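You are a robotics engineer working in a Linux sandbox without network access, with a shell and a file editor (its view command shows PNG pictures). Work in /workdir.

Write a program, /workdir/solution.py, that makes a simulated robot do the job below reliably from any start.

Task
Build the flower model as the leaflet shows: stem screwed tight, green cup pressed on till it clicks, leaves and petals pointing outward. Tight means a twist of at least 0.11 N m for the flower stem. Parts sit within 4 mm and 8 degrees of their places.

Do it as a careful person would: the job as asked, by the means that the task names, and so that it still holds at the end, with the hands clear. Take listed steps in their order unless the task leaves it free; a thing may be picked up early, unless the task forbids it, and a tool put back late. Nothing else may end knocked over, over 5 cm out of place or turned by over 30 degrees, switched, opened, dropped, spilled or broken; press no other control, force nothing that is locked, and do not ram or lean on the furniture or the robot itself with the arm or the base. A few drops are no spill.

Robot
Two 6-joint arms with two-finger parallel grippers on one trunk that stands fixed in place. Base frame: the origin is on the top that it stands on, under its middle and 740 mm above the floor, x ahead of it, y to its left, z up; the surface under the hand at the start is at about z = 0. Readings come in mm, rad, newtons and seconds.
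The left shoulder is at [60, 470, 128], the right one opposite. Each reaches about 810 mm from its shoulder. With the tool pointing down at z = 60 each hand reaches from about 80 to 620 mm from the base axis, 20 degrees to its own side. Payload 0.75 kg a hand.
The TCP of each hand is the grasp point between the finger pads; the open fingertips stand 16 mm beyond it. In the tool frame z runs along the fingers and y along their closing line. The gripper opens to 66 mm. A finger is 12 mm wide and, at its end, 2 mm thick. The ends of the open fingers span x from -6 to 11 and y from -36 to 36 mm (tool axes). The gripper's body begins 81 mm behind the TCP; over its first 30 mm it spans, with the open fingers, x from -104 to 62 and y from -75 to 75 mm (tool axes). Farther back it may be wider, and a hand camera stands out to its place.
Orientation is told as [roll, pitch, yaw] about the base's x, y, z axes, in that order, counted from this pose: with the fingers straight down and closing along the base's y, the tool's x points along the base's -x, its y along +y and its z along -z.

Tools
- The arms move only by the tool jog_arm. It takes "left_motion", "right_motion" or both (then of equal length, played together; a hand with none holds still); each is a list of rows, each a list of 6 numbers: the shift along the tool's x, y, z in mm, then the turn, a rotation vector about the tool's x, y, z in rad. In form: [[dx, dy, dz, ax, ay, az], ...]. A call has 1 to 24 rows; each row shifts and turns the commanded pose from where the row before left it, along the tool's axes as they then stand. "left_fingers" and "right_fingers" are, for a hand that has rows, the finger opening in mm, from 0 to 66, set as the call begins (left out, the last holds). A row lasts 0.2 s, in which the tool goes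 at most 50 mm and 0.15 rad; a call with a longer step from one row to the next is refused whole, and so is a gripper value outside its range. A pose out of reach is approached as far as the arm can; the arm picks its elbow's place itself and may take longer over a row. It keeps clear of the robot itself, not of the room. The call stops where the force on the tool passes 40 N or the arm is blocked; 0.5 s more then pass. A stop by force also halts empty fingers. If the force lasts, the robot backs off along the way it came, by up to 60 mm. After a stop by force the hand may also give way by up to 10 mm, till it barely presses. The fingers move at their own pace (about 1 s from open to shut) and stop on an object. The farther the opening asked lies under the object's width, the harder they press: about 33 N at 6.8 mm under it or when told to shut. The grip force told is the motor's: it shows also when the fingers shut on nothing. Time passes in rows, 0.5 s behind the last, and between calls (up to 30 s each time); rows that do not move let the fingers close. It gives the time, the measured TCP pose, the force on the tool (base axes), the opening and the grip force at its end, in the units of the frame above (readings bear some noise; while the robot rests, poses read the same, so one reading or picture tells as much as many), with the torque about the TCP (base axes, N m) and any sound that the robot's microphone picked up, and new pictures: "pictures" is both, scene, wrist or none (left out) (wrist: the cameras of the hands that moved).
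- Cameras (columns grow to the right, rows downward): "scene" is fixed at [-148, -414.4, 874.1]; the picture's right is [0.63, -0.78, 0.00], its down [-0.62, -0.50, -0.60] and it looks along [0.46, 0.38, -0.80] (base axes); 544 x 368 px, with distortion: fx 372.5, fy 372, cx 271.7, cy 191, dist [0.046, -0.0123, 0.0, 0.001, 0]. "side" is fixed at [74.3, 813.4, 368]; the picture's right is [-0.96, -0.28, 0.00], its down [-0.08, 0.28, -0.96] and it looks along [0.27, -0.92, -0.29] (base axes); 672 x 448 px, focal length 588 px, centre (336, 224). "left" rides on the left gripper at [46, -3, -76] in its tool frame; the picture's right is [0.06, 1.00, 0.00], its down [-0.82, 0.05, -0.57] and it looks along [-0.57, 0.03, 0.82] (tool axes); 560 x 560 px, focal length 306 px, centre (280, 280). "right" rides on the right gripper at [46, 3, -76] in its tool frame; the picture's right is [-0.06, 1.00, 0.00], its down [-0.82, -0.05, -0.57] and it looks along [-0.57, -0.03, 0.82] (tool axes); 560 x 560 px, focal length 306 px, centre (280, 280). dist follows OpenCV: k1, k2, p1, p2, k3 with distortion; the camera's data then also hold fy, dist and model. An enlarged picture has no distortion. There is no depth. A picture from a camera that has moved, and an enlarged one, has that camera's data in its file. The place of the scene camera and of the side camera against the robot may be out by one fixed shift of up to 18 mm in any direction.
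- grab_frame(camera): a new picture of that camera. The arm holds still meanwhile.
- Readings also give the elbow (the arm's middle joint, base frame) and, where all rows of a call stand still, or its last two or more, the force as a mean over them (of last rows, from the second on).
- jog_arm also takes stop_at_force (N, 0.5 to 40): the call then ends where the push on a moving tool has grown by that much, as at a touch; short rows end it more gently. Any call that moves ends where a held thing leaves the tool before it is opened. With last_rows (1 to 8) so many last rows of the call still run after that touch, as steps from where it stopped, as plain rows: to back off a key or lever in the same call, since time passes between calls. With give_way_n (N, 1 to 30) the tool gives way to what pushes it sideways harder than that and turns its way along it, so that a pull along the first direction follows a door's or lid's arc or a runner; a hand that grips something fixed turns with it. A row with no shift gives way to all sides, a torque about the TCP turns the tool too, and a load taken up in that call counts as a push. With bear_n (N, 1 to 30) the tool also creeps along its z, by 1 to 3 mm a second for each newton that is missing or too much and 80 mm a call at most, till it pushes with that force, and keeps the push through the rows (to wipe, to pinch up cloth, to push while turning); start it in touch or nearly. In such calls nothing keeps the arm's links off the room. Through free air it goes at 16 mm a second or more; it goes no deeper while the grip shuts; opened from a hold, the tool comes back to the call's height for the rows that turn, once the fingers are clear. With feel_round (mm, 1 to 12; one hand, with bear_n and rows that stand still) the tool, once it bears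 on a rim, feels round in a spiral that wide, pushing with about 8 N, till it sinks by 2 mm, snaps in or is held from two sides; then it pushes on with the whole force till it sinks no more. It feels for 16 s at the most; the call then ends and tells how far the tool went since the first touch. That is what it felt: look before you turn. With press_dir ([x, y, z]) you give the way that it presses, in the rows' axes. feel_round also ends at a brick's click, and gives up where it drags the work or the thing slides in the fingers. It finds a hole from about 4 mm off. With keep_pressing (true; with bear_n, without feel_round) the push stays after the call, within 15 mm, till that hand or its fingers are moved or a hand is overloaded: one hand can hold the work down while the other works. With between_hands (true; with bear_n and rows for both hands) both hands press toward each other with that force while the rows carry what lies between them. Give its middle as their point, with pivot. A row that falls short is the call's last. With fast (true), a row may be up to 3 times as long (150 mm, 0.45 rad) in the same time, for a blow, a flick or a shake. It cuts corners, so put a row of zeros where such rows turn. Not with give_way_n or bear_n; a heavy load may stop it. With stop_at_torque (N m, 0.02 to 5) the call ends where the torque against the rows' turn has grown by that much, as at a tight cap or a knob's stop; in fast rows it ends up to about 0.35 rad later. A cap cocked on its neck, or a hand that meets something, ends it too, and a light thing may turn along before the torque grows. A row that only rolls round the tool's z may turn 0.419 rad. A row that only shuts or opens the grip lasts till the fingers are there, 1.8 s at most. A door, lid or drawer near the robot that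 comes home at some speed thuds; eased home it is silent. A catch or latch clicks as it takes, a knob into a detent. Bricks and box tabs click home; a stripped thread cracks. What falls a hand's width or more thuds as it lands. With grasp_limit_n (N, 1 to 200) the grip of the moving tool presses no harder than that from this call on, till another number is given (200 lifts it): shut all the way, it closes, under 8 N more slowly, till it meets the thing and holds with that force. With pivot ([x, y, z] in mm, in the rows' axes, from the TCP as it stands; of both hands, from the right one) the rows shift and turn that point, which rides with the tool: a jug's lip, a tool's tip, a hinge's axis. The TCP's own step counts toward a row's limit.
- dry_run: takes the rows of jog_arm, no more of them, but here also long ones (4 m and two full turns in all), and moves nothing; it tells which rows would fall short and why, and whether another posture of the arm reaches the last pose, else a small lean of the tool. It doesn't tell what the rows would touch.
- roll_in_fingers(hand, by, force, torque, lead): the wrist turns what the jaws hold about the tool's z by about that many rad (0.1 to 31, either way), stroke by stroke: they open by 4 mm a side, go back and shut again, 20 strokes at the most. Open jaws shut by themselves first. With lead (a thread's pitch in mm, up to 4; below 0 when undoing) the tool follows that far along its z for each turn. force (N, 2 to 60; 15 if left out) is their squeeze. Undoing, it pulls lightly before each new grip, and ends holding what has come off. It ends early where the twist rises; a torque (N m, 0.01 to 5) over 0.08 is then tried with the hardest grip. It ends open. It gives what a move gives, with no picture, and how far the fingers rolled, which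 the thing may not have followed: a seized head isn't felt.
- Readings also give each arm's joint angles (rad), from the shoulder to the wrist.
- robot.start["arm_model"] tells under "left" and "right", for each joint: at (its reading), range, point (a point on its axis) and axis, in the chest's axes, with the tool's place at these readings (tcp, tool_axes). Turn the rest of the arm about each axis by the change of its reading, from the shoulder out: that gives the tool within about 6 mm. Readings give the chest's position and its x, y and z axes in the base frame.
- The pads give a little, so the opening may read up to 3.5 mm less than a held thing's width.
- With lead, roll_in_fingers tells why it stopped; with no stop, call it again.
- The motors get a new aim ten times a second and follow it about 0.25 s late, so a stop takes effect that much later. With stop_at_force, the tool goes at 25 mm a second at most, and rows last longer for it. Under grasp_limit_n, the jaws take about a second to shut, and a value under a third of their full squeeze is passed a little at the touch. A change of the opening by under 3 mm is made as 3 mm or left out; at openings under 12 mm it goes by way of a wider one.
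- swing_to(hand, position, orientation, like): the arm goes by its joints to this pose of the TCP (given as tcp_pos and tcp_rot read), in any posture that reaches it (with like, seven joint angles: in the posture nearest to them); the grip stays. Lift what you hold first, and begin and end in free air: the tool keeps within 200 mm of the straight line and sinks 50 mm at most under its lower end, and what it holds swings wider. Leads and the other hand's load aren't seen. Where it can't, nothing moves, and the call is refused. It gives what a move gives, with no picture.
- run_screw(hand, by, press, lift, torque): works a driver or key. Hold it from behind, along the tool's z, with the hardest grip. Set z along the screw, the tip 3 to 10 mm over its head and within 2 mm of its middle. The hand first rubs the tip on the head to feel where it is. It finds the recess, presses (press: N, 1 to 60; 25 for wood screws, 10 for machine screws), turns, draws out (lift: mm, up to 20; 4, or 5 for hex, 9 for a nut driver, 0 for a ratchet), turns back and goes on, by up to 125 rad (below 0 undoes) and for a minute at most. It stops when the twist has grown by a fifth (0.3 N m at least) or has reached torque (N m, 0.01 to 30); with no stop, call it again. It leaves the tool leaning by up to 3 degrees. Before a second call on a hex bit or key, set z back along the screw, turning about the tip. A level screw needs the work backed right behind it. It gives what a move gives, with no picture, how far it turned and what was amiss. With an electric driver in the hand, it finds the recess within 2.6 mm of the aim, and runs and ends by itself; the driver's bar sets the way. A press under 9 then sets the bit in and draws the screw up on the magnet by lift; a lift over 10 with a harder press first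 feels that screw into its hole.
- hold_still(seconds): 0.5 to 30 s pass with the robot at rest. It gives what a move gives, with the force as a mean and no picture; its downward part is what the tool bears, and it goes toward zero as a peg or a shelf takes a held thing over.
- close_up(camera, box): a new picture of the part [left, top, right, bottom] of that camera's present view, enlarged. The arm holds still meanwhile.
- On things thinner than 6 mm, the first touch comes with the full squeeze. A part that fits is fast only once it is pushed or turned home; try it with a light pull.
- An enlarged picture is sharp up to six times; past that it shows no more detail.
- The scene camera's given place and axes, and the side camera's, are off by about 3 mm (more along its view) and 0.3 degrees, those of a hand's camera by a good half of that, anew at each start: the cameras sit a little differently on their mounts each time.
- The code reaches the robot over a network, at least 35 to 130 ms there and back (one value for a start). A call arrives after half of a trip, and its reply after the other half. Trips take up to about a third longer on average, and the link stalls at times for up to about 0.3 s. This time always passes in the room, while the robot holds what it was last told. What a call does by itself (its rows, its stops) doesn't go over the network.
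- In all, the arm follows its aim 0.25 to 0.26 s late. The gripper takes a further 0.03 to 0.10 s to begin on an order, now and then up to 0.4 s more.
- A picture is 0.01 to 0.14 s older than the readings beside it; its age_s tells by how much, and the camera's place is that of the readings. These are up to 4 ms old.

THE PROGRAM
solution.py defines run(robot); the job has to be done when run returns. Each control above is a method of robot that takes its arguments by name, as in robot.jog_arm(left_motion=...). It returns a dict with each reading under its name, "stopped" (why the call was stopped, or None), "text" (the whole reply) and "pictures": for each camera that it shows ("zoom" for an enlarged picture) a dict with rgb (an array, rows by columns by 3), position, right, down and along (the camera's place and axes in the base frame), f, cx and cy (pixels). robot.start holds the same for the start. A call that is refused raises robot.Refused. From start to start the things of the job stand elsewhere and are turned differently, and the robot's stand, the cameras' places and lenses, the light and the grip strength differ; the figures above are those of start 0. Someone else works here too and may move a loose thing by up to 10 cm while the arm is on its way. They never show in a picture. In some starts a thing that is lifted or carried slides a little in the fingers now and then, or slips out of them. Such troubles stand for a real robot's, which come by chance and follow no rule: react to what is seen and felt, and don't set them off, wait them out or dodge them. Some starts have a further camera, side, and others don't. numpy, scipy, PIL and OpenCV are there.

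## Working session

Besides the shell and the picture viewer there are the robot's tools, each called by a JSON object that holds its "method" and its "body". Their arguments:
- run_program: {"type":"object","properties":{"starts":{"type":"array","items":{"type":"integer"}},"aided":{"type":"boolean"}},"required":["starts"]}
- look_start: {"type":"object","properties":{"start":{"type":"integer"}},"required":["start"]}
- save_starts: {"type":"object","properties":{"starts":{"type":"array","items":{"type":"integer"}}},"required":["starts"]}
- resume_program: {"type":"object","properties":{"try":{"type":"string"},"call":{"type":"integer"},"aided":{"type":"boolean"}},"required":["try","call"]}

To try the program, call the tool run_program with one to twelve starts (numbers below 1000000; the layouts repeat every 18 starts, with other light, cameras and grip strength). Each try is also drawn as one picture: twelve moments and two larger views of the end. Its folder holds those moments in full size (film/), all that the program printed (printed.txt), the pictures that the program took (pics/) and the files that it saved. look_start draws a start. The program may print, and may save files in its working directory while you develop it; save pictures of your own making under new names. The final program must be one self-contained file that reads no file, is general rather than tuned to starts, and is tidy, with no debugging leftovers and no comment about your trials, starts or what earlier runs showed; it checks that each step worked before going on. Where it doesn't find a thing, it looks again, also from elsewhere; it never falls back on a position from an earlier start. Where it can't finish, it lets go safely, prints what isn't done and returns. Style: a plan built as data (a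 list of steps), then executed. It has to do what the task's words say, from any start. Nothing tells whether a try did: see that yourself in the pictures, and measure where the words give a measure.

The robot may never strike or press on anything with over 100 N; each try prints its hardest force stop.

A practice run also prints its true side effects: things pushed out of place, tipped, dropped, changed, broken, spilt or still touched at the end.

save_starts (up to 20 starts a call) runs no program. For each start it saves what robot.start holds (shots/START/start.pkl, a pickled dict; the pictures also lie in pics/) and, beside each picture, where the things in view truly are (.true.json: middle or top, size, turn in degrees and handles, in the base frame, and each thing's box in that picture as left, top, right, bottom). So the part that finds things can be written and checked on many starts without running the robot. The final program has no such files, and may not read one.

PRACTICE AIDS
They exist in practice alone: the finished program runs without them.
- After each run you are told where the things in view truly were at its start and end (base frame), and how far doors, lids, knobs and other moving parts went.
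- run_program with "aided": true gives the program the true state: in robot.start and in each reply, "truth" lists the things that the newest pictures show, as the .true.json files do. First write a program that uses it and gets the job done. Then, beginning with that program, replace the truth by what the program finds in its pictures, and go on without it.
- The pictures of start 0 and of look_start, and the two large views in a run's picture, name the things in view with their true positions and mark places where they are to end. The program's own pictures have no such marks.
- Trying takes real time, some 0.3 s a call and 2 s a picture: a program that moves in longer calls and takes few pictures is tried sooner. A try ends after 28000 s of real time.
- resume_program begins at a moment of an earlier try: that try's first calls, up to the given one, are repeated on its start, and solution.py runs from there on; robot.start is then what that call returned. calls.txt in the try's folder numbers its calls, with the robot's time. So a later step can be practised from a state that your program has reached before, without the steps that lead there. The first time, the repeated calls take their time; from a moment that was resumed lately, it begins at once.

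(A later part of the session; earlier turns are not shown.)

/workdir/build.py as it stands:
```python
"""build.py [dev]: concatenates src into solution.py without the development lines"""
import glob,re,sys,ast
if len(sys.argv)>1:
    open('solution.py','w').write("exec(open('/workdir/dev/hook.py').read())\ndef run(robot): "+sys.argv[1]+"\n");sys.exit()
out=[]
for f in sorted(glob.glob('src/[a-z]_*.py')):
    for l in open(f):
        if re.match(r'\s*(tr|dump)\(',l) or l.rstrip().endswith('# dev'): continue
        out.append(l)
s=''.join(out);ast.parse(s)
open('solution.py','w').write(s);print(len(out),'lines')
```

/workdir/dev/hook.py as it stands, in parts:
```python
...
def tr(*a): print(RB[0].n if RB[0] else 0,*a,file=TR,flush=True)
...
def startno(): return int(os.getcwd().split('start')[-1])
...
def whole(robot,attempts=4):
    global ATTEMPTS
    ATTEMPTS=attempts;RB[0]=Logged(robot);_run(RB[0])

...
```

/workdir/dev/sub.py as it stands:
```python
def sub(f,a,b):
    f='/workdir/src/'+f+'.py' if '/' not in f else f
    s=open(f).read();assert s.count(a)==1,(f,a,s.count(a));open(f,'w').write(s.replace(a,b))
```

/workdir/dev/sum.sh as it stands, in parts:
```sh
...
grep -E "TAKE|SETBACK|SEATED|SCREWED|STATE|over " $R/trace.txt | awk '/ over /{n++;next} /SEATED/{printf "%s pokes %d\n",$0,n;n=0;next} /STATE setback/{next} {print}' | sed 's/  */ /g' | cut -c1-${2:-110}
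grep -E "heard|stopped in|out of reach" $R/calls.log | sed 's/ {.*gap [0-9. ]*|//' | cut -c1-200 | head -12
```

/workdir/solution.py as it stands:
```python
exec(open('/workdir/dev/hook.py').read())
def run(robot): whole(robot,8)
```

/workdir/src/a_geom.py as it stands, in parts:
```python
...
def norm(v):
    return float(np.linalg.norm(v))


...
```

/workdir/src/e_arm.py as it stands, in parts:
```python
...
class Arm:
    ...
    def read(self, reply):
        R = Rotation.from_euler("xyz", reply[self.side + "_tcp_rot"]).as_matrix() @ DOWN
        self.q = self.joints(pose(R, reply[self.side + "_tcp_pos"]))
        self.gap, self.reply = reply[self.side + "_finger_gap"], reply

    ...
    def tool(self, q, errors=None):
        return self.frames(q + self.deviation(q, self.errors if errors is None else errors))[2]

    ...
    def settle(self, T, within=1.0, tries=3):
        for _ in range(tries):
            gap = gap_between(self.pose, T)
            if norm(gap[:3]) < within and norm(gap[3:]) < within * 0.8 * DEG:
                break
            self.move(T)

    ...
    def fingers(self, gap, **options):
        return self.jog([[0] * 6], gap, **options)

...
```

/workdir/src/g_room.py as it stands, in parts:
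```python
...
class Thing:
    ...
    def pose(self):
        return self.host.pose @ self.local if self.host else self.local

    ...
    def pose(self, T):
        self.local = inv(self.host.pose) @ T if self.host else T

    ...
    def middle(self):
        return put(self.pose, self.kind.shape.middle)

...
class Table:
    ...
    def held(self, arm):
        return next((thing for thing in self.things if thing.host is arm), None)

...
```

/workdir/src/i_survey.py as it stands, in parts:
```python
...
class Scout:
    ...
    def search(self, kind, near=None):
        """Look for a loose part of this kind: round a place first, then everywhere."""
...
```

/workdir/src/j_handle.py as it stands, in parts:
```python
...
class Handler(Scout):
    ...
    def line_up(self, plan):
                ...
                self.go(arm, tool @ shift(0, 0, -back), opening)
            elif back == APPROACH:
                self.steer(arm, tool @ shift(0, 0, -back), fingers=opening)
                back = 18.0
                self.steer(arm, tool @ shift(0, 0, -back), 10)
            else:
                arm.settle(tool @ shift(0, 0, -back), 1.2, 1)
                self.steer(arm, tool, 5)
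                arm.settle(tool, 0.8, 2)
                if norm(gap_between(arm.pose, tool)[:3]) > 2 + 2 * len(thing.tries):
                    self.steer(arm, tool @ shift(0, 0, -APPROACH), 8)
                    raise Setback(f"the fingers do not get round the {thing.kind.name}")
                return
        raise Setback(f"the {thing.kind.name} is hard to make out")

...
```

{"method": "run_program", "body": {"starts": [58,59,53,57,56,60,62,65,66,68]}}

```text
start 58: the program ran to its end; ended at 1056 s after 831 calls; force stops 0; side effects: none; picture: runs/074_start58/film.png
truly, at the start (base frame, mm): flower model base middle [323.0, -3.0, 26.0], turned -19.0 degrees; model petal middle [203.0, 331.0, 6.0], turned -112.0 degrees; model petal middle [345.0, 284.0, 35.0], turned -90.0 degrees; model petal middle [467.0, 305.0, 15.0], turned 155.0 degrees; model petal middle [300.0, 164.0, 35.0], turned -90.0 degrees; model petal middle [390.0, 164.0, 35.0], turned -90.0 degrees; model leaf middle [460.0, -340.0, 41.0], turned -90.0 degrees; model leaf middle [395.0, -340.0, 41.0], turned -90.0 degrees; model stamen middle [253.0, -195.0, 44.0], turned -90.0 degrees; model stamen middle [253.0, -237.0, 44.0], turned -90.0 degrees; model stamen middle [253.0, -279.0, 44.0], turned -90.0 degrees; model stamen middle [253.0, -321.0, 44.0], turned -90.0 degrees; model stamen middle [253.0, -363.0, 44.0], turned -90.0 degrees; model pistil middle [295.0, -384.0, 47.0], turned -88.0 degrees; flower stem middle [305.0, -230.0, 67.0], turned -90.0 degrees; sepal cup middle [400.0, -195.0, 34.0], turned -90.0 degrees
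truly, at the end (base frame, mm): flower model base middle [323.0, -3.0, 26.0], turned -19.0 degrees; model petal middle [354.0, 83.0, 186.0], turned 70.0 degrees; model petal middle [347.0, -93.0, 183.0], turned -74.0 degrees; model petal middle [250.0, 53.0, 185.0], turned 142.0 degrees; model petal middle [414.0, -8.0, 185.0], turned -2.0 degrees; model petal middle [245.0, -55.0, 183.0], turned -146.0 degrees; model leaf middle [389.0, -57.0, 50.0], turned -39.0 degrees; model leaf middle [237.0, -6.0, 50.0], turned -179.0 degrees; model stamen middle [350.0, 14.0, 195.0], turned -157.0 degrees; model stamen middle [313.0, 28.0, 195.0], turned -57.0 degrees; model stamen middle [349.0, -25.0, 194.0], turned 8.0 degrees; model stamen middle [311.0, -37.0, 194.0], turned -65.0 degrees; model stamen middle [289.0, -3.0, 194.0], turned -91.0 degrees; model pistil middle [322.0, -4.0, 213.0], turned -1.0 degrees; flower stem middle [323.0, -3.0, 91.0], turned -89.0 degrees; sepal cup middle [315.0, -3.0, 163.0], turned -92.0 degrees
put in leaf 1: the leaf sits wrongly in the fingers
The flower is built.

start 59: the program ran to its end; ended at 1013 s after 755 calls; force stops 0; side effects: none; picture: runs/074_start59/film.png
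truly, at the start (base frame, mm): flower model base middle [311.0, 26.0, 26.0], turned 9.0 degrees; model petal middle [180.0, 285.0, 8.0], turned 2.0 degrees; model petal middle [342.0, 288.0, 35.0], turned -90.0 degrees; model petal middle [482.0, 376.0, 4.0], turned 173.0 degrees; model petal middle [296.0, 168.0, 35.0], turned -90.0 degrees; model petal middle [386.0, 168.0, 35.0], turned -90.0 degrees; model leaf middle [478.0, -401.0, 7.0], turned 84.0 degrees; model leaf middle [389.0, -336.0, 41.0], turned -90.0 degrees; model stamen middle [248.0, -191.0, 44.0], turned -90.0 degrees; model stamen middle [248.0, -233.0, 44.0], turned -90.0 degrees; model stamen middle [247.0, -275.0, 44.0], turned -90.0 degrees; model stamen middle [247.0, -317.0, 44.0], turned -90.0 degrees; model stamen middle [247.0, -359.0, 44.0], turned -90.0 degrees; model pistil middle [188.0, -254.0, 47.0], turned -133.0 degrees; flower stem middle [300.0, -226.0, 67.0], turned -90.0 degrees; sepal cup middle [394.0, -191.0, 34.0], turned -90.0 degrees
truly, at the end (base frame, mm): flower model base middle [312.0, 24.0, 26.0], turned 8.0 degrees; model petal middle [297.0, 115.0, 185.0], turned 99.0 degrees; model petal middle [221.0, 39.0, 184.0], turned 171.0 degrees; model petal middle [394.0, 66.0, 185.0], turned 27.0 degrees; model petal middle [377.0, -41.0, 184.0], turned -45.0 degrees; model petal middle [270.0, -58.0, 184.0], turned -117.0 degrees; model leaf middle [396.0, 8.0, 50.0], turned -12.0 degrees; model leaf middle [237.0, -17.0, 50.0], turned -152.0 degrees; model stamen middle [327.0, 54.0, 194.0], turned -123.0 degrees; model stamen middle [346.0, 19.0, 194.0], turned 5.0 degrees; model stamen middle [288.0, 48.0, 194.0], turned -33.0 degrees; model stamen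 middle [282.0, 9.0, 194.0], turned -62.0 degrees; model stamen middle [317.0, -10.0, 194.0], turned -49.0 degrees; model pistil middle [311.0, 24.0, 213.0], turned -106.0 degrees; flower stem middle [312.0, 24.0, 91.0], turned -67.0 degrees; sepal cup middle [305.0, 21.0, 163.0], turned -63.0 degrees
put in petal 5: the petal is not where it was
The flower is built.

start 53: the program ran to its end; ended at 1257 s after 934 calls; force stops 0; side effects: none; picture: runs/074_start53/film.png
truly, at the start (base frame, mm): flower model base middle [263.0, 36.0, 26.0], turned -171.0 degrees; model petal middle [203.0, 389.0, 11.0], turned -54.0 degrees; model petal middle [328.0, 335.0, 35.0], turned -89.0 degrees; model petal middle [523.0, 321.0, 4.0], turned 113.0 degrees; model petal middle [286.0, 214.0, 35.0], turned -89.0 degrees; model petal middle [376.0, 216.0, 35.0], turned -89.0 degrees; model leaf middle [523.0, -363.0, 3.0], turned 29.0 degrees; model leaf middle [393.0, -288.0, 41.0], turned -89.0 degrees; model stamen middle [248.0, -146.0, 44.0], turned -89.0 degrees; model stamen middle [249.0, -188.0, 44.0], turned -89.0 degrees; model stamen middle [250.0, -230.0, 44.0], turned -89.0 degrees; model stamen middle [251.0, -272.0, 44.0], turned -89.0 degrees; model stamen middle [252.0, -314.0, 44.0], turned -89.0 degrees; model pistil middle [325.0, -347.0, 47.0], turned -175.0 degrees; flower stem middle [301.0, -180.0, 67.0], turned -89.0 degrees; sepal cup middle [394.0, -142.0, 34.0], turned -89.0 degrees
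truly, at the end (base frame, mm): flower model base middle [263.0, 36.0, 26.0], turned -171.0 degrees; model petal middle [199.0, 98.0, 191.0], turned 136.0 degrees; model petal middle [184.0, -9.0, 186.0], turned -152.0 degrees; model petal middle [281.0, -57.0, 180.0], turned -80.0 degrees; model petal middle [306.0, 116.0, 187.0], turned 64.0 degrees; model petal middle [356.0, 21.0, 180.0], turned -8.0 degrees; model leaf middle [179.0, 53.0, 50.0], turned 169.0 degrees; model leaf middle [338.0, 77.0, 50.0], turned 29.0 degrees; model stamen middle [260.0, 67.0, 197.0], turned -128.0 degrees; model stamen middle [296.0, 49.0, 194.0], turned 175.0 degrees; model stamen middle [251.0, 3.0, 194.0], turned -70.0 degrees; model stamen middle [290.0, 9.0, 193.0], turned -59.0 degrees; model stamen middle [232.0, 38.0, 196.0], turned -116.0 degrees; model pistil middle [267.0, 33.0, 214.0], turned -160.0 degrees; flower stem middle [263.0, 36.0, 91.0], turned -103.0 degrees; sepal cup middle [257.0, 36.0, 164.0], turned -98.0 degrees
put in leaf 2: the leaf is not where it was
put in leaf 2: the fingers do not get round the leaf
The flower is built.

start 57: the program ran to its end; ended at 1144 s after 855 calls; force stops 0; side effects: none; picture: runs/074_start57/film.png
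truly, at the start (base frame, mm): flower model base middle [306.0, -46.0, 26.0], turned -90.0 degrees; model petal middle [194.0, 283.0, 8.0], turned -30.0 degrees; model petal middle [339.0, 347.0, 11.0], turned -37.0 degrees; model petal middle [485.0, 361.0, 8.0], turned -89.0 degrees; model petal middle [189.0, 155.0, 8.0], turned 30.0 degrees; model petal middle [386.0, 148.0, 35.0], turned -90.0 degrees; model leaf middle [457.0, -356.0, 41.0], turned -90.0 degrees; model leaf middle [392.0, -357.0, 41.0], turned -90.0 degrees; model stamen middle [250.0, -211.0, 44.0], turned -90.0 degrees; model stamen middle [250.0, -253.0, 44.0], turned -90.0 degrees; model stamen middle [250.0, -295.0, 44.0], turned -90.0 degrees; model stamen middle [250.0, -337.0, 44.0], turned -90.0 degrees; model stamen middle [250.0, -379.0, 44.0], turned -90.0 degrees; model pistil middle [251.0, -158.0, 47.0], turned 36.0 degrees; flower stem middle [302.0, -246.0, 67.0], turned -90.0 degrees; sepal cup middle [396.0, -211.0, 34.0], turned -90.0 degrees
truly, at the end (base frame, mm): flower model base middle [307.0, -46.0, 26.0], turned -90.0 degrees; model petal middle [334.0, -135.0, 183.0], turned -72.0 degrees; model petal middle [233.0, 8.0, 185.0], turned 144.0 degrees; model petal middle [399.0, -47.0, 184.0], turned 0.0 degrees; model petal middle [232.0, -100.0, 184.0], turned -144.0 degrees; model petal middle [335.0, 41.0, 186.0], turned 72.0 degrees; model leaf middle [277.0, -126.0, 50.0], turned -110.0 degrees; model leaf middle [277.0, 35.0, 50.0], turned 110.0 degrees; model stamen middle [296.0, -79.0, 194.0], turned -70.0 degrees; model stamen middle [334.0, -27.0, 195.0], turned -83.0 degrees; model stamen middle [273.0, -47.0, 194.0], turned -119.0 degrees;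 model stamen middle [334.0, -67.0, 194.0], turned -6.0 degrees; model stamen middle [296.0, -14.0, 195.0], turned -14.0 degrees; model pistil middle [307.0, -47.0, 213.0], turned 92.0 degrees; flower stem middle [307.0, -46.0, 91.0], turned -74.0 degrees; sepal cup middle [304.0, -39.0, 163.0], turned -162.0 degrees
The flower is built.

start 56: the program ran to its end; ended at 952 s after 751 calls; force stops 0; side effects: none; picture: runs/074_start56/film.png
truly, at the start (base frame, mm): flower model base middle [289.0, 104.0, 26.0], turned -88.0 degrees; model petal middle [181.0, 284.0, 8.0], turned 15.0 degrees; model petal middle [321.0, 423.0, 10.0], turned -93.0 degrees; model petal middle [430.0, 384.0, 35.0], turned -90.0 degrees; model petal middle [300.0, 264.0, 35.0], turned -90.0 degrees; model petal middle [390.0, 264.0, 35.0], turned -90.0 degrees; model leaf middle [460.0, -240.0, 41.0], turned -90.0 degrees; model leaf middle [355.0, -308.0, 7.0], turned 41.0 degrees; model stamen middle [253.0, -95.0, 44.0], turned -90.0 degrees; model stamen middle [253.0, -137.0, 44.0], turned -90.0 degrees; model stamen middle [253.0, -179.0, 44.0], turned -90.0 degrees; model stamen middle [253.0, -221.0, 44.0], turned -90.0 degrees; model stamen middle [253.0, -263.0, 44.0], turned -90.0 degrees; model pistil middle [244.0, -45.0, 47.0], turned 159.0 degrees; flower stem middle [305.0, -130.0, 67.0], turned -90.0 degrees; sepal cup middle [406.0, -68.0, 34.0], turned 1.0 degrees
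truly, at the end (base frame, mm): flower model base middle [290.0, 105.0, 26.0], turned -87.0 degrees; model petal middle [310.0, 195.0, 184.0], turned 78.0 degrees; model petal middle [222.0, 43.0, 185.0], turned -138.0 degrees; model petal middle [382.0, 114.0, 184.0], turned 6.0 degrees; model petal middle [210.0, 151.0, 185.0], turned 150.0 degrees; model petal middle [328.0, 20.0, 184.0], turned -66.0 degrees; model leaf middle [265.0, 23.0, 50.0], turned -107.0 degrees; model leaf middle [257.0, 184.0, 50.0], turned 113.0 degrees; model stamen middle [320.0, 88.0, 194.0], turned 2.0 degrees; model stamen middle [315.0, 127.0, 194.0], turned 176.0 degrees; model stamen middle [276.0, 136.0, 194.0], turned 173.0 degrees; model stamen middle [256.0, 101.0, 194.0], turned 21.0 degrees; model stamen middle [283.0, 71.0, 194.0], turned -35.0 degrees; model pistil middle [291.0, 104.0, 213.0], turned 11.0 degrees; flower stem middle [290.0, 105.0, 91.0], turned -87.0 degrees; sepal cup middle [288.0, 97.0, 163.0], turned -12.0 degrees
put in petal 4: the petal is not where it was
The flower is built.

start 60: the program ran to its end; ended at 983 s after 746 calls; force stops 0; side effects: none; picture: runs/074_start60/film.png
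truly, at the start (base frame, mm): flower model base middle [224.0, 14.0, 26.0], turned 87.0 degrees; model petal middle [20.0, 270.0, 4.0], turned -89.0 degrees; model petal middle [228.0, 347.0, 13.0], turned -110.0 degrees; model petal middle [378.0, 303.0, 35.0], turned -90.0 degrees; model petal middle [249.0, 183.0, 35.0], turned -90.0 degrees; model petal middle [339.0, 183.0, 35.0], turned -90.0 degrees; model leaf middle [409.0, -322.0, 41.0], turned -90.0 degrees; model leaf middle [344.0, -322.0, 41.0], turned -90.0 degrees; model stamen middle [202.0, -176.0, 44.0], turned -90.0 degrees; model stamen middle [202.0, -218.0, 44.0], turned -90.0 degrees; model stamen middle [202.0, -260.0, 44.0], turned -90.0 degrees; model stamen middle [202.0, -302.0, 44.0], turned -90.0 degrees; model stamen middle [202.0, -344.0, 44.0], turned -90.0 degrees; model pistil middle [146.0, -268.0, 47.0], turned 33.0 degrees; flower stem middle [254.0, -211.0, 67.0], turned -90.0 degrees; sepal cup middle [348.0, -176.0, 34.0], turned -90.0 degrees
truly, at the end (base frame, mm): flower model base middle [224.0, 13.0, 26.0], turned 87.0 degrees; model petal middle [297.0, -44.0, 183.0], turned -38.0 degrees; model petal middle [192.0, -74.0, 184.0], turned -110.0 degrees; model petal middle [132.0, 17.0, 185.0], turned 178.0 degrees; model petal middle [301.0, 64.0, 184.0], turned 34.0 degrees; model petal middle [200.0, 101.0, 186.0], turned 106.0 degrees; model leaf middle [249.0, -69.0, 50.0], turned -73.0 degrees; model leaf middle [257.0, 92.0, 50.0], turned 67.0 degrees; model stamen middle [198.0, 33.0, 195.0], turned -118.0 degrees; model stamen middle [236.0, 44.0, 195.0], turned -80.0 degrees; model stamen middle [258.0, 11.0, 194.0], turned -49.0 degrees; model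 stamen middle [196.0, -7.0, 194.0], turned -148.0 degrees; model stamen middle [233.0, -21.0, 194.0], turned -135.0 degrees; model pistil middle [225.0, 13.0, 213.0], turned 102.0 degrees; flower stem middle [224.0, 13.0, 91.0], turned -81.0 degrees; sepal cup middle [218.0, 9.0, 163.0], turned -56.0 degrees
The flower is built.

start 62: the program ran to its end; ended at 1143 s after 825 calls; force stops 0; side effects: none; picture: runs/074_start62/film.png
truly, at the start (base frame, mm): flower model base middle [338.0, 14.0, 26.0], turned -179.0 degrees; model petal middle [244.0, 300.0, 35.0], turned -90.0 degrees; model petal middle [199.0, 155.0, 8.0], turned -4.0 degrees; model petal middle [493.0, 365.0, 4.0], turned 142.0 degrees; model petal middle [284.0, 180.0, 35.0], turned -90.0 degrees; model petal middle [374.0, 180.0, 35.0], turned -90.0 degrees; model leaf middle [444.0, -324.0, 41.0], turned -90.0 degrees; model leaf middle [379.0, -324.0, 41.0], turned -90.0 degrees; model stamen middle [237.0, -179.0, 44.0], turned -90.0 degrees; model stamen middle [237.0, -221.0, 44.0], turned -90.0 degrees; model stamen middle [237.0, -263.0, 44.0], turned -90.0 degrees; model stamen middle [237.0, -305.0, 44.0], turned -90.0 degrees; model stamen middle [237.0, -347.0, 44.0], turned -90.0 degrees; model pistil middle [199.0, -183.0, 47.0], turned 52.0 degrees; flower stem middle [289.0, -214.0, 67.0], turned -90.0 degrees; sepal cup middle [384.0, -179.0, 34.0], turned -90.0 degrees
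truly, at the end (base frame, mm): flower model base middle [338.0, 14.0, 26.0], turned -179.0 degrees; model petal middle [278.0, 83.0, 185.0], turned 130.0 degrees; model petal middle [344.0, -79.0, 183.0], turned -86.0 degrees; model petal middle [252.0, -22.0, 183.0], turned -158.0 degrees; model petal middle [386.0, 91.0, 187.0], turned 58.0 degrees; model petal middle [427.0, -9.0, 186.0], turned -14.0 degrees; model leaf middle [258.0, 42.0, 50.0], turned 161.0 degrees; model leaf middle [419.0, 44.0, 50.0], turned 21.0 degrees; model stamen middle [335.0, 47.0, 195.0], turned 170.0 degrees; model stamen middle [368.0, 26.0, 196.0], turned -143.0 degrees; model stamen middle [304.0, 21.0, 194.0], turned -153.0 degrees; model stamen middle [359.0, -13.0, 195.0], turned -44.0 degrees; model stamen middle [319.0, -16.0, 194.0], turned -62.0 degrees; model pistil middle [337.0, 13.0, 214.0], turned 93.0 degrees; flower stem middle [338.0, 14.0, 91.0], turned -90.0 degrees; sepal cup middle [334.0, 7.0, 163.0], turned -32.0 degrees
put in petal 3: the petal sits wrongly in the fingers
put in the pistil: the fingers do not get round the pistil
The flower is built.

start 65: the program ran to its end; ended at 899 s after 710 calls; force stops 0; side effects: none; picture: runs/074_start65/film.png
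truly, at the start (base frame, mm): flower model base middle [258.0, 7.0, 26.0], turned 142.0 degrees; model petal middle [213.0, 323.0, 10.0], turned -83.0 degrees; model petal middle [320.0, 287.0, 35.0], turned -89.0 degrees; model petal middle [440.0, 357.0, 8.0], turned -52.0 degrees; model petal middle [277.0, 166.0, 35.0], turned -89.0 degrees; model petal middle [367.0, 168.0, 35.0], turned -89.0 degrees; model leaf middle [446.0, -335.0, 41.0], turned -89.0 degrees; model leaf middle [381.0, -336.0, 41.0], turned -89.0 degrees; model stamen middle [237.0, -193.0, 44.0], turned -89.0 degrees; model stamen middle [238.0, -235.0, 44.0], turned -89.0 degrees; model stamen middle [238.0, -277.0, 44.0], turned -89.0 degrees; model stamen middle [239.0, -319.0, 44.0], turned -89.0 degrees; model stamen middle [240.0, -361.0, 44.0], turned -89.0 degrees; model pistil middle [185.0, -251.0, 47.0], turned 131.0 degrees; flower stem middle [289.0, -228.0, 67.0], turned -89.0 degrees; sepal cup middle [383.0, -191.0, 34.0], turned -89.0 degrees
truly, at the end (base frame, mm): flower model base middle [259.0, 6.0, 26.0], turned 141.0 degrees; model petal middle [172.0, 37.0, 184.0], turned 160.0 degrees; model petal middle [348.0, 31.0, 185.0], turned 16.0 degrees; model petal middle [310.0, -71.0, 184.0], turned -56.0 degrees; model petal middle [263.0, 98.0, 186.0], turned 88.0 degrees; model petal middle [201.0, -66.0, 183.0], turned -128.0 degrees; model leaf middle [340.0, -21.0, 50.0], turned -19.0 degrees; model leaf middle [215.0, 79.0, 50.0], turned 121.0 degrees; model stamen middle [291.0, -6.0, 194.0], turned -32.0 degrees; model stamen middle [240.0, 33.0, 195.0], turned -104.0 degrees; model stamen middle [280.0, 32.0, 195.0], turned -67.0 degrees; model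 stamen middle [226.0, -4.0, 194.0], turned -89.0 degrees; model stamen middle [257.0, -29.0, 194.0], turned -45.0 degrees; model pistil middle [259.0, 5.0, 213.0], turned 158.0 degrees; flower stem middle [259.0, 6.0, 91.0], turned -66.0 degrees; sepal cup middle [252.0, 4.0, 163.0], turned -74.0 degrees
The flower is built.

start 66: the program ran to its end; ended at 1030 s after 775 calls; force stops 0; side effects: none; picture: runs/074_start66/film.png
truly, at the start (base frame, mm): flower model base middle [205.0, 15.0, 26.0], turned -87.0 degrees; model petal middle [210.0, 334.0, 35.0], turned -90.0 degrees; model petal middle [295.0, 334.0, 35.0], turned -90.0 degrees; model petal middle [448.0, 409.0, 4.0], turned 122.0 degrees; model petal middle [250.0, 214.0, 35.0], turned -90.0 degrees; model petal middle [340.0, 214.0, 35.0], turned -90.0 degrees; model leaf middle [410.0, -290.0, 41.0], turned -90.0 degrees; model leaf middle [345.0, -290.0, 41.0], turned -90.0 degrees; model stamen middle [203.0, -145.0, 44.0], turned -90.0 degrees; model stamen middle [203.0, -187.0, 44.0], turned -90.0 degrees; model stamen middle [203.0, -229.0, 44.0], turned -90.0 degrees; model stamen middle [203.0, -271.0, 44.0], turned -90.0 degrees; model stamen middle [203.0, -313.0, 44.0], turned -90.0 degrees; model pistil middle [221.0, -446.0, 11.0], turned 5.0 degrees; flower stem middle [255.0, -180.0, 67.0], turned -90.0 degrees; sepal cup middle [350.0, -145.0, 34.0], turned -90.0 degrees
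truly, at the end (base frame, mm): flower model base middle [205.0, 15.0, 26.0], turned -87.0 degrees; model petal middle [132.0, 70.0, 186.0], turned 142.0 degrees; model petal middle [297.0, 11.0, 184.0], turned -2.0 degrees; model petal middle [236.0, 100.0, 188.0], turned 70.0 degrees; model petal middle [230.0, -75.0, 181.0], turned -74.0 degrees; model petal middle [128.0, -38.0, 183.0], turned -146.0 degrees; model leaf middle [179.0, -67.0, 50.0], turned -107.0 degrees; model leaf middle [172.0, 94.0, 50.0], turned 113.0 degrees; model stamen middle [193.0, -19.0, 193.0], turned -112.0 degrees; model stamen middle [233.0, 32.0, 195.0], turned -56.0 degrees; model stamen middle [195.0, 45.0, 196.0], turned -58.0 degrees; model stamen middle [171.0, 14.0, 194.0], turned -170.0 degrees; model stamen middle [232.0, -8.0, 194.0], turned -86.0 degrees; model pistil middle [204.0, 12.0, 213.0], turned 172.0 degrees; flower stem middle [205.0, 15.0, 91.0], turned -96.0 degrees; sepal cup middle [197.0, 14.0, 163.0], turned -92.0 degrees
The flower is built.

start 68: the program ran to its end; ended at 1086 s after 803 calls; force stops 0; side effects: none; picture: runs/074_start68/film.png
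truly, at the start (base frame, mm): flower model base middle [354.0, 7.0, 26.0], turned -90.0 degrees; model petal middle [128.0, 319.0, 4.0], turned -95.0 degrees; model petal middle [345.0, 284.0, 35.0], turned -90.0 degrees; model petal middle [508.0, 347.0, 8.0], turned -155.0 degrees; model petal middle [300.0, 164.0, 35.0], turned -90.0 degrees; model petal middle [390.0, 164.0, 35.0], turned -90.0 degrees; model leaf middle [460.0, -340.0, 41.0], turned -90.0 degrees; model leaf middle [395.0, -340.0, 41.0], turned -90.0 degrees; model stamen middle [253.0, -195.0, 44.0], turned -90.0 degrees; model stamen middle [253.0, -237.0, 44.0], turned -90.0 degrees; model stamen middle [253.0, -279.0, 44.0], turned -90.0 degrees; model stamen middle [253.0, -321.0, 44.0], turned -90.0 degrees; model stamen middle [253.0, -363.0, 44.0], turned -90.0 degrees; model pistil middle [328.0, -386.0, 47.0], turned -83.0 degrees; flower stem middle [305.0, -230.0, 67.0], turned -90.0 degrees; sepal cup middle [400.0, -195.0, 34.0], turned -90.0 degrees
truly, at the end (base frame, mm): flower model base middle [353.0, 8.0, 26.0], turned -90.0 degrees; model petal middle [278.0, -46.0, 183.0], turned -145.0 degrees; model petal middle [445.0, 6.0, 185.0], turned -1.0 degrees; model petal middle [380.0, -81.0, 183.0], turned -73.0 degrees; model petal middle [382.0, 95.0, 186.0], turned 71.0 degrees; model petal middle [279.0, 62.0, 185.0], turned 143.0 degrees; model leaf middle [324.0, -73.0, 50.0], turned -110.0 degrees; model leaf middle [324.0, 88.0, 50.0], turned 110.0 degrees; model stamen middle [380.0, 27.0, 195.0], turned -130.0 degrees; model stamen middle [319.0, 7.0, 194.0], turned -148.0 degrees; model stamen middle [342.0, -26.0, 194.0], turned -79.0 degrees; model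 stamen middle [380.0, -13.0, 194.0], turned -45.0 degrees; model stamen middle [343.0, 39.0, 195.0], turned 94.0 degrees; model pistil middle [353.0, 7.0, 213.0], turned -81.0 degrees; flower stem middle [353.0, 8.0, 91.0], turned -69.0 degrees; sepal cup middle [346.0, 7.0, 163.0], turned -91.0 degrees
put in stamen 1: the stamen cannot be taken as planned
The flower is built.
```

```bash
cd /workdir && for r in 068_start37 068_start46 074_start53 074_start62; do n=$(grep "do not get round" runs/$r/trace.txt | head -1 | cut -d' ' -f1); echo "== $r $n"; awk -v n=$n '$1>=n-9 && $1<=n' runs/$r/trace.txt | cut -c1-120 | head -4; awk -v n=$n '$1>=n-4 && $1<=n' runs/$r/calls.log | grep jog | sed 's/jog_arm//;s/M \[.*//' | cut -c1-120; awk -v n=$n '$1>n' runs/$r/trace.txt | grep -m1 TAKE; done; sed -n '/def move/,/def fingers/p' src/e_arm.py
```

```text
== 068_start37 304
296  fit spot leaf 0.99 198 [  98.5 -185.6   14.2] tilt 35.3 d [-5.3  3.  -0.2] [-0.3  1.  -0.8]
299  fit spot leaf 0.99 218 [  99.4 -186.2   13.5] tilt 35.2 d [ 0.5 -1.1 -0.6] [-0.1 -0.1  0.3]
304 SETBACK the fingers do not get round the leaf
304 STATE setback
300 t=460.9  {'left_motion': 1} pos [113.7, -163.3, 40.5] F [1.3, -2.3, 3.4] 
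301 t=462.3  {'left_motion': 4} pos [103.9, -176.0, 30.9] F [-2.4, 9.6, 2.4] 
302 t=463.2  {'left_motion': 1} pos [106.1, -177.8, 31.3] F [-1.2, 3.7, 1.8] 
303 t=464.0  {'left_motion': 1} pos [104.5, -174.1, 25.8] F [0.0, -2.4, 1.3] 
304 t=465.8  {'left_motion': 6} pos [123.8, -146.7, 59.9] F [3.5, -11.3, -4.1] 
316 TAKE leaf right cost 2.5 lean 36 off [-0.1  0.4  0.7 -0.   0.1 -0.2] gap 12.6
== 068_start46 625
617  fit spot stamen 0.86 280 [ 250.5 -234.9   22.9] tilt 0.8 d [ 2.3 -0.8  0.3] [-0.4 -0.6  2.6]
620  fit spot stamen 0.87 282 [ 250.  -234.9   22.3] tilt 0.8 d [-0.5  0.  -0.6] [ 0.2 -0.1  2.6]
625 SETBACK the fingers do not get round the stamen
625 STATE setback
621 t=851.2  {'left_motion': 1} pos [231.9, -220.9, 89.4] F [-1.0, 14.5, 0.8] 
622 t=852.6  {'left_motion': 4} pos [240.3, -232.4, 79.6] F [-2.3, 15.0, 0.8] 
623 t=853.3  {'left_motion': 1} pos [241.1, -233.0, 78.3] F [2.6, -16.7, -1.0] 
624 t=854.1  {'left_motion': 1} pos [239.8, -230.5, 73.2] F [3.1, -18.5, -2.9] 
625 t=856.0  {'left_motion': 6} pos [219.8, -203.7, 107.5] F [2.4, -15.8, -2.7] 
638 TAKE stamen right cost 2.8 lean 46 off [-24.7   1.2  43.5] gap 11.9
== 074_start53 327
319  fit spot leaf 0.99 203 [ 101.4 -178.7   10.2] tilt 35.0 d [1.5 3.2 1.8] [-0.1 -0.5  0.1]
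322  fit spot leaf 0.98 195 [ 101.2 -178.4    9.8] tilt 34.9 d [ 0.3  0.3 -0.3] [ 0.1 -0.   0. ]
327 SETBACK the fingers do not get round the leaf
327 STATE setback
323 t=511.1  {'left_motion': 1} pos [124.0, -157.3, 44.3] F [-2.8, 8.7, 1.5] 
324 t=512.6  {'left_motion': 4} pos [117.5, -168.1, 32.3] F [-3.6, 11.3, 1.0] 
325 t=513.6  {'left_motion': 1} pos [116.2, -168.6, 31.2] F [1.8, -2.9, 2.5] 
326 t=514.4  {'left_motion': 1} pos [115.5, -167.0, 28.1] F [4.8, -11.8, -4.9] 
327 t=516.2  {'left_motion': 6} pos [133.4, -139.5, 62.1] F [3.6, -11.3, -4.0] 
339 TAKE leaf right cost 2.5 lean 36 off [ 0.7 -0.1 -0.1  0.3  0.1 -0. ] gap 12.5
== 074_start62 613
606  fit spot pistil 0.99 258 [ 200.5 -183.9   22.3] tilt 0.5 d [ 1.4  0.1 -3.2] [ 0.  -0.5  0.9]
609  fit spot pistil 0.91 270 [ 200.6 -183.5   21.6] tilt 0.2 d [ 0.1  0.5 -0.7] [-0.2  0.3  0.4]
613 SETBACK the fingers do not get round the pistil
613 STATE setback
610 t=870.5  {'right_motion': 4} pos [195.7, -189.2, 41.4] F [-1.1, -0.5, 3.0] 
611 t=871.3  {'right_motion': 1} pos [195.5, -190.6, 41.4] F [0.1, 4.6, -2.4] 
612 t=872.2  {'right_motion': 1} pos [197.8, -186.6, 45.0] F [0.4, 1.1, -3.9] 
613 t=874.0  {'right_motion': 6} pos [175.5, -200.4, 81.0] F [1.0, 1.1, -4.9] 
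622 TAKE pistil right cost 2.3 lean 31 off [ 7.1 -0.3 22.1] gap 24.4
    def move(self, T, step=20.0, **options):
        return self.follow(self.line(self.pose, T, step), **options)

    def settle(self, T, within=1.0, tries=3):
        for _ in range(tries):
            gap = gap_between(self.pose, T)
            if norm(gap[:3]) < within and norm(gap[3:]) < within * 0.8 * DEG:
                break
            self.move(T)

    def bear(self, point, pushes):
        """Push down with a point of the tool by each (pose, force) in turn, and yield after each.
        The point is steered over its place in that pose."""
        aside, drift, level = np.zeros(3), np.zeros(3), math.inf
        for T, force in pushes:
            aside -= 0.4 * drift * [1, 1, 0]
            level = min(level, put(self.pose, point)[2] - 1)
            lower = shift(0, 0, level - put(T, point)[2]) @ T
            if not self.move(lower, 2, free=False, push=self.bend(aside - Z * force, point)):
                return
            drift = put(self.pose, point) - put(T, point)
            tr("   bear", force, aside.round(1), drift.round(1), self.reply[self.side + "_ft_force"], self.reply.get("heard"))
            yield force

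    def twist(self, readings=1):
        """The mean of some readings of the torque about the upright, the last move's first."""
        replies = [self.reply] + [self.jog([[0] * 6]) for _ in range(readings - 1)]
        return np.mean([reply[self.side + "_moment"][2] for reply in replies])

    def fingers(self, gap, **options):
```

```bash
cd /workdir && sed -n '1,/def move/p' src/e_arm.py
```

```text
# ----------------------------------------------------------------------------
# Arms. Joints: waist, shoulder, elbow, forearm roll, wrist pitch, wrist roll.
# ----------------------------------------------------------------------------
LOWEST = np.array([-2.9, -1.5, 0.38, -2.6, 0.25, -2.9])
HIGHEST = np.array([2.9, 1.38, 2.8, 2.6, 2.15, 2.9])
STIFFNESS = np.array([300, 300, 300, 30, 30, 10]) * 1000.0


def about_y(angle):
    c, s = math.cos(angle), math.sin(angle)
    return np.array([[c, 0, s], [0, 1, 0], [-s, 0, c]])


def about_z(angle):
    c, s = math.cos(angle), math.sin(angle)
    return np.array([[c, -s, 0], [s, c, 0], [0, 0, 1]])


def loads(q):
    """Rough gravity moments on shoulder, elbow and wrist."""
    return np.array([math.sin(q[1]) + 0.83 * math.sin(q[1] + q[2]), math.sin(q[1] + q[2]),
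                     math.sin(q[1] + q[2] + q[4])])


def lags(q):
    """How far each joint's command has to lead it when it moves down, and when it moves up."""
    shoulder, _, wrist = loads(q)
    return (np.array([-0.18, -1.38 * shoulder, -0.78, -0.21, -0.32 - 0.25 * wrist, -0.22]) * DEG,
            np.array([0.18, 0.35 - 0.52 * shoulder, 0.11, 0.21, 0.16 - 0.25 * wrist, 0.22]) * DEG)


class Arm:
    """Poses are those of the true tool. errors holds what has been learnt about the readings."""

    def __init__(self, robot, side):
        self.robot, self.side = robot, side
        model = robot.start["arm_model"][side]
        points = np.array(model["point"])
        self.shoulder = points[1] + robot.start["chest position"]
        self.links = norm(points[3] - points[1]), norm(points[5] - points[3]), norm(model["tcp"] - points[5])
        self.errors = np.zeros(9)
        self.read(robot.start)
        self.aim = self.q + np.mean(lags(self.q), axis=0)
        eye = robot.start["pictures"][side]
        self.mount = inv(self.frames(self.q)[2]) @ eye_of(eye)
        self.gains, self.push, self.clicked = np.ones(3), 0.0, False

    def read(self, reply):
        R = Rotation.from_euler("xyz", reply[self.side + "_tcp_rot"]).as_matrix() @ DOWN
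        self.q = self.joints(pose(R, reply[self.side + "_tcp_pos"]))
        self.gap, self.reply = reply[self.side + "_finger_gap"], reply

    def frames(self, q):
        """Elbow, wrist and tool for these joint angles."""
        waist = about_z(q[0])
        forearm = waist @ about_y(q[1] + q[2])
        elbow = self.shoulder + self.links[0] * (waist @ about_y(q[1]))[:, 2]
        wrist = elbow + self.links[1] * forearm[:, 2]
        R = forearm @ about_z(q[3]) @ about_y(q[4]) @ about_z(q[5])
        return elbow, wrist, pose(R, wrist + self.links[2] * R[:, 2])

    def joints(self, T):
        upper, fore, hand = self.links
        wrist = T[:3, 3] - hand * T[:3, 2] - self.shoulder
        out, span = math.hypot(*wrist[:2]), norm(wrist)
        bend = math.acos(max(-1, min(1, (span ** 2 - upper ** 2 - fore ** 2) / (2 * upper * fore))))
        lift = math.atan2(out, wrist[2]) - math.atan2(fore * math.sin(bend), upper + fore * math.cos(bend))
        R = (about_z(heading(wrist)) @ about_y(lift + bend)).T @ T[:3, :3]
        return np.array([heading(wrist), lift, bend, math.atan2(R[1, 2], R[0, 2]),
                         math.acos(max(-1, min(1, R[2, 2]))), math.atan2(R[2, 1], -R[2, 0])])

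    def deviation(self, q, errors):
        off = errors[:6].copy()
        off[[1, 2, 4]] += errors[6:] * loads(q)
        return off

    def tool(self, q, errors=None):
        return self.frames(q + self.deviation(q, self.errors if errors is None else errors))[2]

    @property
    def pose(self):
        return self.tool(self.q)

    @property
    def eye(self):
        return self.pose @ self.mount

    def solve(self, T):
        """The readings at which the tool truly is at T."""
        q = self.joints(T)
        return q - self.deviation(q - self.deviation(q, self.errors), self.errors)

    def room(self, q):
        """How far (rad) these joint angles keep from their limits."""
        return min(np.min(q - LOWEST), np.min(HIGHEST - q))

    def call(self, control, **arguments):
        reply = getattr(self.robot, control)(**arguments)
        self.read(reply)
        self.clicked |= any(sound in str(reply.get("heard")) for sound in ("snap", "click"))
        return reply

    def rows(self, aims, pace):
        """Pairs of a joint command and the row that leads to it. pace is the share of the full speed."""
        rows = []
        for last, aim in zip([self.aim] + aims, aims):
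            pieces, excess = 1, 2
            while excess > 1:
                steps = np.linspace(last, aim, pieces + 1)
                tools = [self.frames(q)[2] for q in steps]
                gaps = [gap_between(A, B) for A, B in zip(tools, tools[1:])]
                excess = max(np.abs(aim - last).max() / pieces / 0.2,
                             *(max(norm(gap[:3]) / 48 / pace, norm(gap[3:]) / 0.145 / pace ** 0.5) for gap in gaps))
                pieces = math.ceil(pieces * excess)
            rows += zip(steps[1:], (gap.tolist() for gap in gaps))
        return rows

    def jog(self, rows, fingers=None, **options):
        if fingers is not None:
            options[self.side + "_fingers"] = float(np.clip(fingers, 0, 66))
        return self.call("jog_arm", **{self.side + "_motion": rows}, **options)

    def bend(self, force, at):
        """How far the joints' commands have to lead for a point of the tool to push with this force."""
        spot = lambda q: put(self.frames(q)[2], at)
        return np.array([spot(self.q + d) - spot(self.q) for d in np.eye(6) * 1e-4]) @ force / 1e-4 / STIFFNESS

    def follow(self, path, fingers=None, free=True, push=0.0, pace=1.0):
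        """Go through these readings, leading each joint by its lag. Tells whether nothing stopped the arm."""
        anchor, aim, way, aims = self.q, self.aim - self.push, np.zeros(6), []
        for k, q in enumerate(path):
            moving = np.abs(q - anchor) > 0.05 * DEG
            way, anchor = np.where(moving, np.sign(q - anchor), way), np.where(moving, q, anchor)
            down, up = lags(q)
            aim = np.where(way == 0, aim, anchor + np.where(way > 0, up, down))
            aims.append(aim + self.push + (push - self.push) * min(1, (k + 1) / min(len(path), 3)))
        rows, self.push = self.rows(aims, pace), push
        for k in range(0, len(rows), 24):
            reply = self.jog([row for _, row in rows[k:k + 24]], fingers)
            self.aim, fingers = rows[k:k + 24][-1][0], None
            if reply["stopped"]:
                self.aim, self.push = self.q, 0.0
                return False
        if free and not np.any(push):
            down, up = lags(self.q)
            likely = np.where(way == 0, np.clip(self.aim, self.q + down, self.q + up),
                              self.q + np.where(way > 0, up, down))
            self.aim = self.aim + 0.7 * (likely - self.aim)
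        return True

    def line(self, A, B, step=20.0):
        gap = gap_between(A, B)
        count = int(max(norm(gap[:3]), 330 * norm(gap[3:])) / step) + 1
        return [self.solve(blend(A, B, k / count)) for k in range(1, count + 1)]

    def move(self, T, step=20.0, **options):
```

```bash
cd /workdir && for r in 074_start58 074_start62 074_start68; do n=$(grep -E "sits wrongly|as planned" runs/$r/trace.txt | head -1 | cut -d' ' -f1); echo "== $r $n"; awk -v n=$n '$1>=n-12 && $1<=n+25' runs/$r/trace.txt | grep -E "TAKE|EXAM|SETB|spot (stamen|leaf|petal)" | cut -c1-120 | head -9; done; grep -h -E "leant|thud|crack" runs/074*/calls.log | sed 's/ {.*gap [0-9. ]*|//' | cut -c1-200 | head; for r in runs/074*; do echo -n "$(basename $r | cut -c5-) $(grep -c ' over ' $r/trace.txt)/$(grep -c TAKE $r/trace.txt) "; done
```

```text
== 074_start58 240
229  fit spot leaf 1.00 260 [ 396.7 -297.    20.5] tilt 1.6 d [-0.  -0.5 -0.2] [ 0.  -0.1  0. ]
234 TAKE leaf right cost 1.4 lean 22 off [ 1.2 -0.1  0.5  0.1  0.2 -0.4] gap 17.1
236 EXAMINED 0 0.96 61 [ 1.1  0.1 -0.4  0.   1.1  0.1] True
240 EXAMINED 0 0.99 65 [-0.5 -0.1  0.1  0.   3.5 -0. ] True
240 SETBACK the leaf sits wrongly in the fingers
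244 EXAMINED 0 1.0 65 [ 0.   0.   0.1  0.   0.1 -0. ] True
250  fit spot leaf 0.99 255 [ 110.  -195.4   10.1] tilt 33.2 d [ 0.7 -0.6 -3.6] [-0.2 -1.9  0. ]
255  fit spot leaf 1.00 241 [ 462.5 -296.6   21.3] tilt 1.3 d [ 1.5 -4.6  2.4] [-0.3 -2.6 -1. ]
258  fit spot leaf 1.00 278 [ 462.3 -296.6   21.3] tilt 1.8 d [ 0.  -0.1 -0. ] [ 0.   0.5 -0.1]
== 074_start62 467
455  fit spot petal 0.85 226 [387.8  -1.4 174.4] tilt 2.2 d [ 1.7  0.9 -1.6] [0.1 3.9 0.4]
459  fit spot petal 0.92 197 [525.6 340.2   9.3] tilt 28.8 d [ 4.5 -1.3 -1.3] [ 0.7 -1.3  0.8]
462  fit spot petal 0.91 188 [525.6 340.    9.6] tilt 29.1 d [-0.3  0.3  0.2] [0.2 0.3 0. ]
465 TAKE petal left cost 2.5 lean 49 off [-0.  -0.2 -0.   0.  -0.2  0. ] gap 14.7
467 EXAMINED 0 0.74 97 [ 0.2  0.8  2.8  4.3  2.8 -3.4] True
467 SETBACK the petal sits wrongly in the fingers
472 EXAMINED 0 0.78 87 [-0.1 -0.3  1.6 -7.   1.2  3.1] True
481  fit spot petal 0.92 207 [ 63.4 162.3  13. ] tilt 30.0 d [ 0.5  0.  -5.3] [ 1.1  4.3 -1.3]
486  fit spot petal 0.92 215 [ 62.6 159.2  12. ] tilt 30.0 d [ 2.4 -2.3  0.2] [-0.7 -0.   0.2]
== 074_start68 618
613  fit spot stamen 0.19 285 [ 253.6 -325.9   17.5] tilt 1.0 d [ 3.5 -0.8 -2.8] [-0.2 -1.  -0.4]
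613  fit spot stamen 0.78 287 [ 255.9 -319.1   21.7] tilt 1.1 d [-6.3  6.   1. ] [-0.1 -1.  -2.4]
614  fit spot stamen 0.15 284 [ 252.3 -282.6   18.4] tilt 4.6 d [ 5.3  0.4 -0.9] [-1.5  0.5  1.3]
614  fit spot stamen 0.83 262 [ 255.9 -277.3   22. ] tilt 1.2 d [-3.5  5.5  1.9] [-0.7 -3.8  3.1]
615  fit spot stamen 0.86 278 [ 254.8 -192.6   23.4] tilt 1.0 d [-0.1 -2.   0.4] [-0.  -0.9  0.2]
618  fit spot stamen 0.87 280 [ 254.2 -192.2   23.5] tilt 1.0 d [-0.6  0.4  0.1] [ 0.2 -0.   2. ]
618 SETBACK the stamen cannot be taken as planned
621  fit spot stamen 0.88 279 [ 252.9 -192.3   23. ] tilt 0.8 d [-1.2 -0.  -0.4] [-0.4  0.2  1.1]
624  fit spot stamen 0.87 281 [ 254.2 -191.9   23.2] tilt 1.0 d [1.3 0.3 0.1] [ 0.  -0.2 -2.4]
start53 18/19 start56 15/16 start57 17/18 start58 16/17 start59 15/16 start60 15/16 start62 15/18 start65 15/15 start66 15/16 start68 15/18 
```

```bash
cd /workdir && cat > /tmp/e.py <<'EOF'
exec(open('dev/sub.py').read())
sub('j_handle','''                arm.settle(tool, 0.8, 2)
''','''                arm.settle(tool, 0.8, 2)
                arm.settle(tool, 1.8, 2)
''')
EOF
python3 /tmp/e.py; grep -H -E "slipped|leaves the tool|left the|was stopped" runs/0[4-7]*/printed.txt | cut -c6-150 | sort | uniq -c | head; grep -l -i "thud" runs/*/calls.log | tr '\n' ' '; echo; grep -h "EXAMINED" runs/0{64,68,74}*/trace.txt | python3 -c "
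import sys,re,numpy as np
v=[[float(x) for x in re.search(r'\[(.*)\]',l)[1].split()] for l in sys.stdin if 'True' in l];v=np.array(v)
print(len(v),(np.linalg.norm(v[:,3:5],axis=1)>6).sum(),(np.linalg.norm(v[:,:3],axis=1)>5).sum())"; for r in runs/0{64,68,74}*; do n=$(grep EXAMINED $r/trace.txt | python3 -c "
import sys,re,numpy as np
v=np.array([[float(x) for x in re.search(r'\[(.*)\]',l)[1].split()] for l in sys.stdin]);print(((np.linalg.norm(v[:,3:5],axis=1)>5)|(np.linalg.norm(v[:,:3],axis=1)>4)).sum())"); echo -n "$(basename $r | cut -c10-):$n "; done
```

```text
      1 042_start0/printed.txt:set the cup on the stem: the right arm was stopped: stopped in row 11 (right hand): the held thing left the tool; the comm
      1 058_start1/printed.txt:put in stamen 5: the right arm was stopped: stopped in row 14 (right hand): the arm was blocked; the commanded pose is now
      1 058_start7/printed.txt:put in the pistil: the right arm was stopped: stopped in row 9 (right hand): the arm was blocked; the commanded pose is no

872 8 11
24:1 26:2 29:6 30:0 31:7 32:6 33:1 34:2 36:3 37:2 38:0 39:0 43:3 45:3 46:1 49:0 53:3 56:0 57:1 58:1 59:0 60:0 62:5 65:0 66:0 68:0 
```

```bash
cd /workdir && cat >> dev/hook.py <<'EOF'
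def drops(robot,names):
    """dev test: a carried part of each of these kinds is let fall once, on its way"""
    todo=list(names);rng=np.random.default_rng(startno());_go=Scout.go
    def go(self,arm,T,fingers=None,spare=-4.0):
        th=self.table.held(arm)
        if th and th.kind.name in todo and norm(T[:3,3]-arm.pose[:3,3])>100:
            todo.remove(th.kind.name);_f=arm.follow
            def follow(path,*a,**k):
                del arm.follow
                pts=np.vstack([np.linspace(p,q,8)[1:] for p,q in zip([arm.q]+list(path),path)])
                d=np.cumsum([norm(arm.tool(q)[:3,3]-arm.tool(p)[:3,3]) for p,q in zip([arm.q]+list(pts),pts)])
                n=max(1,int(np.searchsorted(d,d[-1]*rng.uniform(0.15,1.0))));_f(list(pts[:n]),*a,**k)
                arm.fingers(arm.gap+22);arm.jog([[0]*6]*2);arm.fingers(0);tr('DROPPED',th.kind.name,th.middle.round())
                arm.reply['stopped']='the held thing left the tool';return False
            arm.follow=follow
        return _go(self,arm,T,fingers,spare)
    Scout.go=go;whole(robot,8)
EOF
python3 build.py "drops(robot,[['petal','stamen','leaf'],['pistil','petal','stamen'],['leaf','petal','stem'],['cup','stamen','petal']][startno()%4])"
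```

```text
(no output)
```

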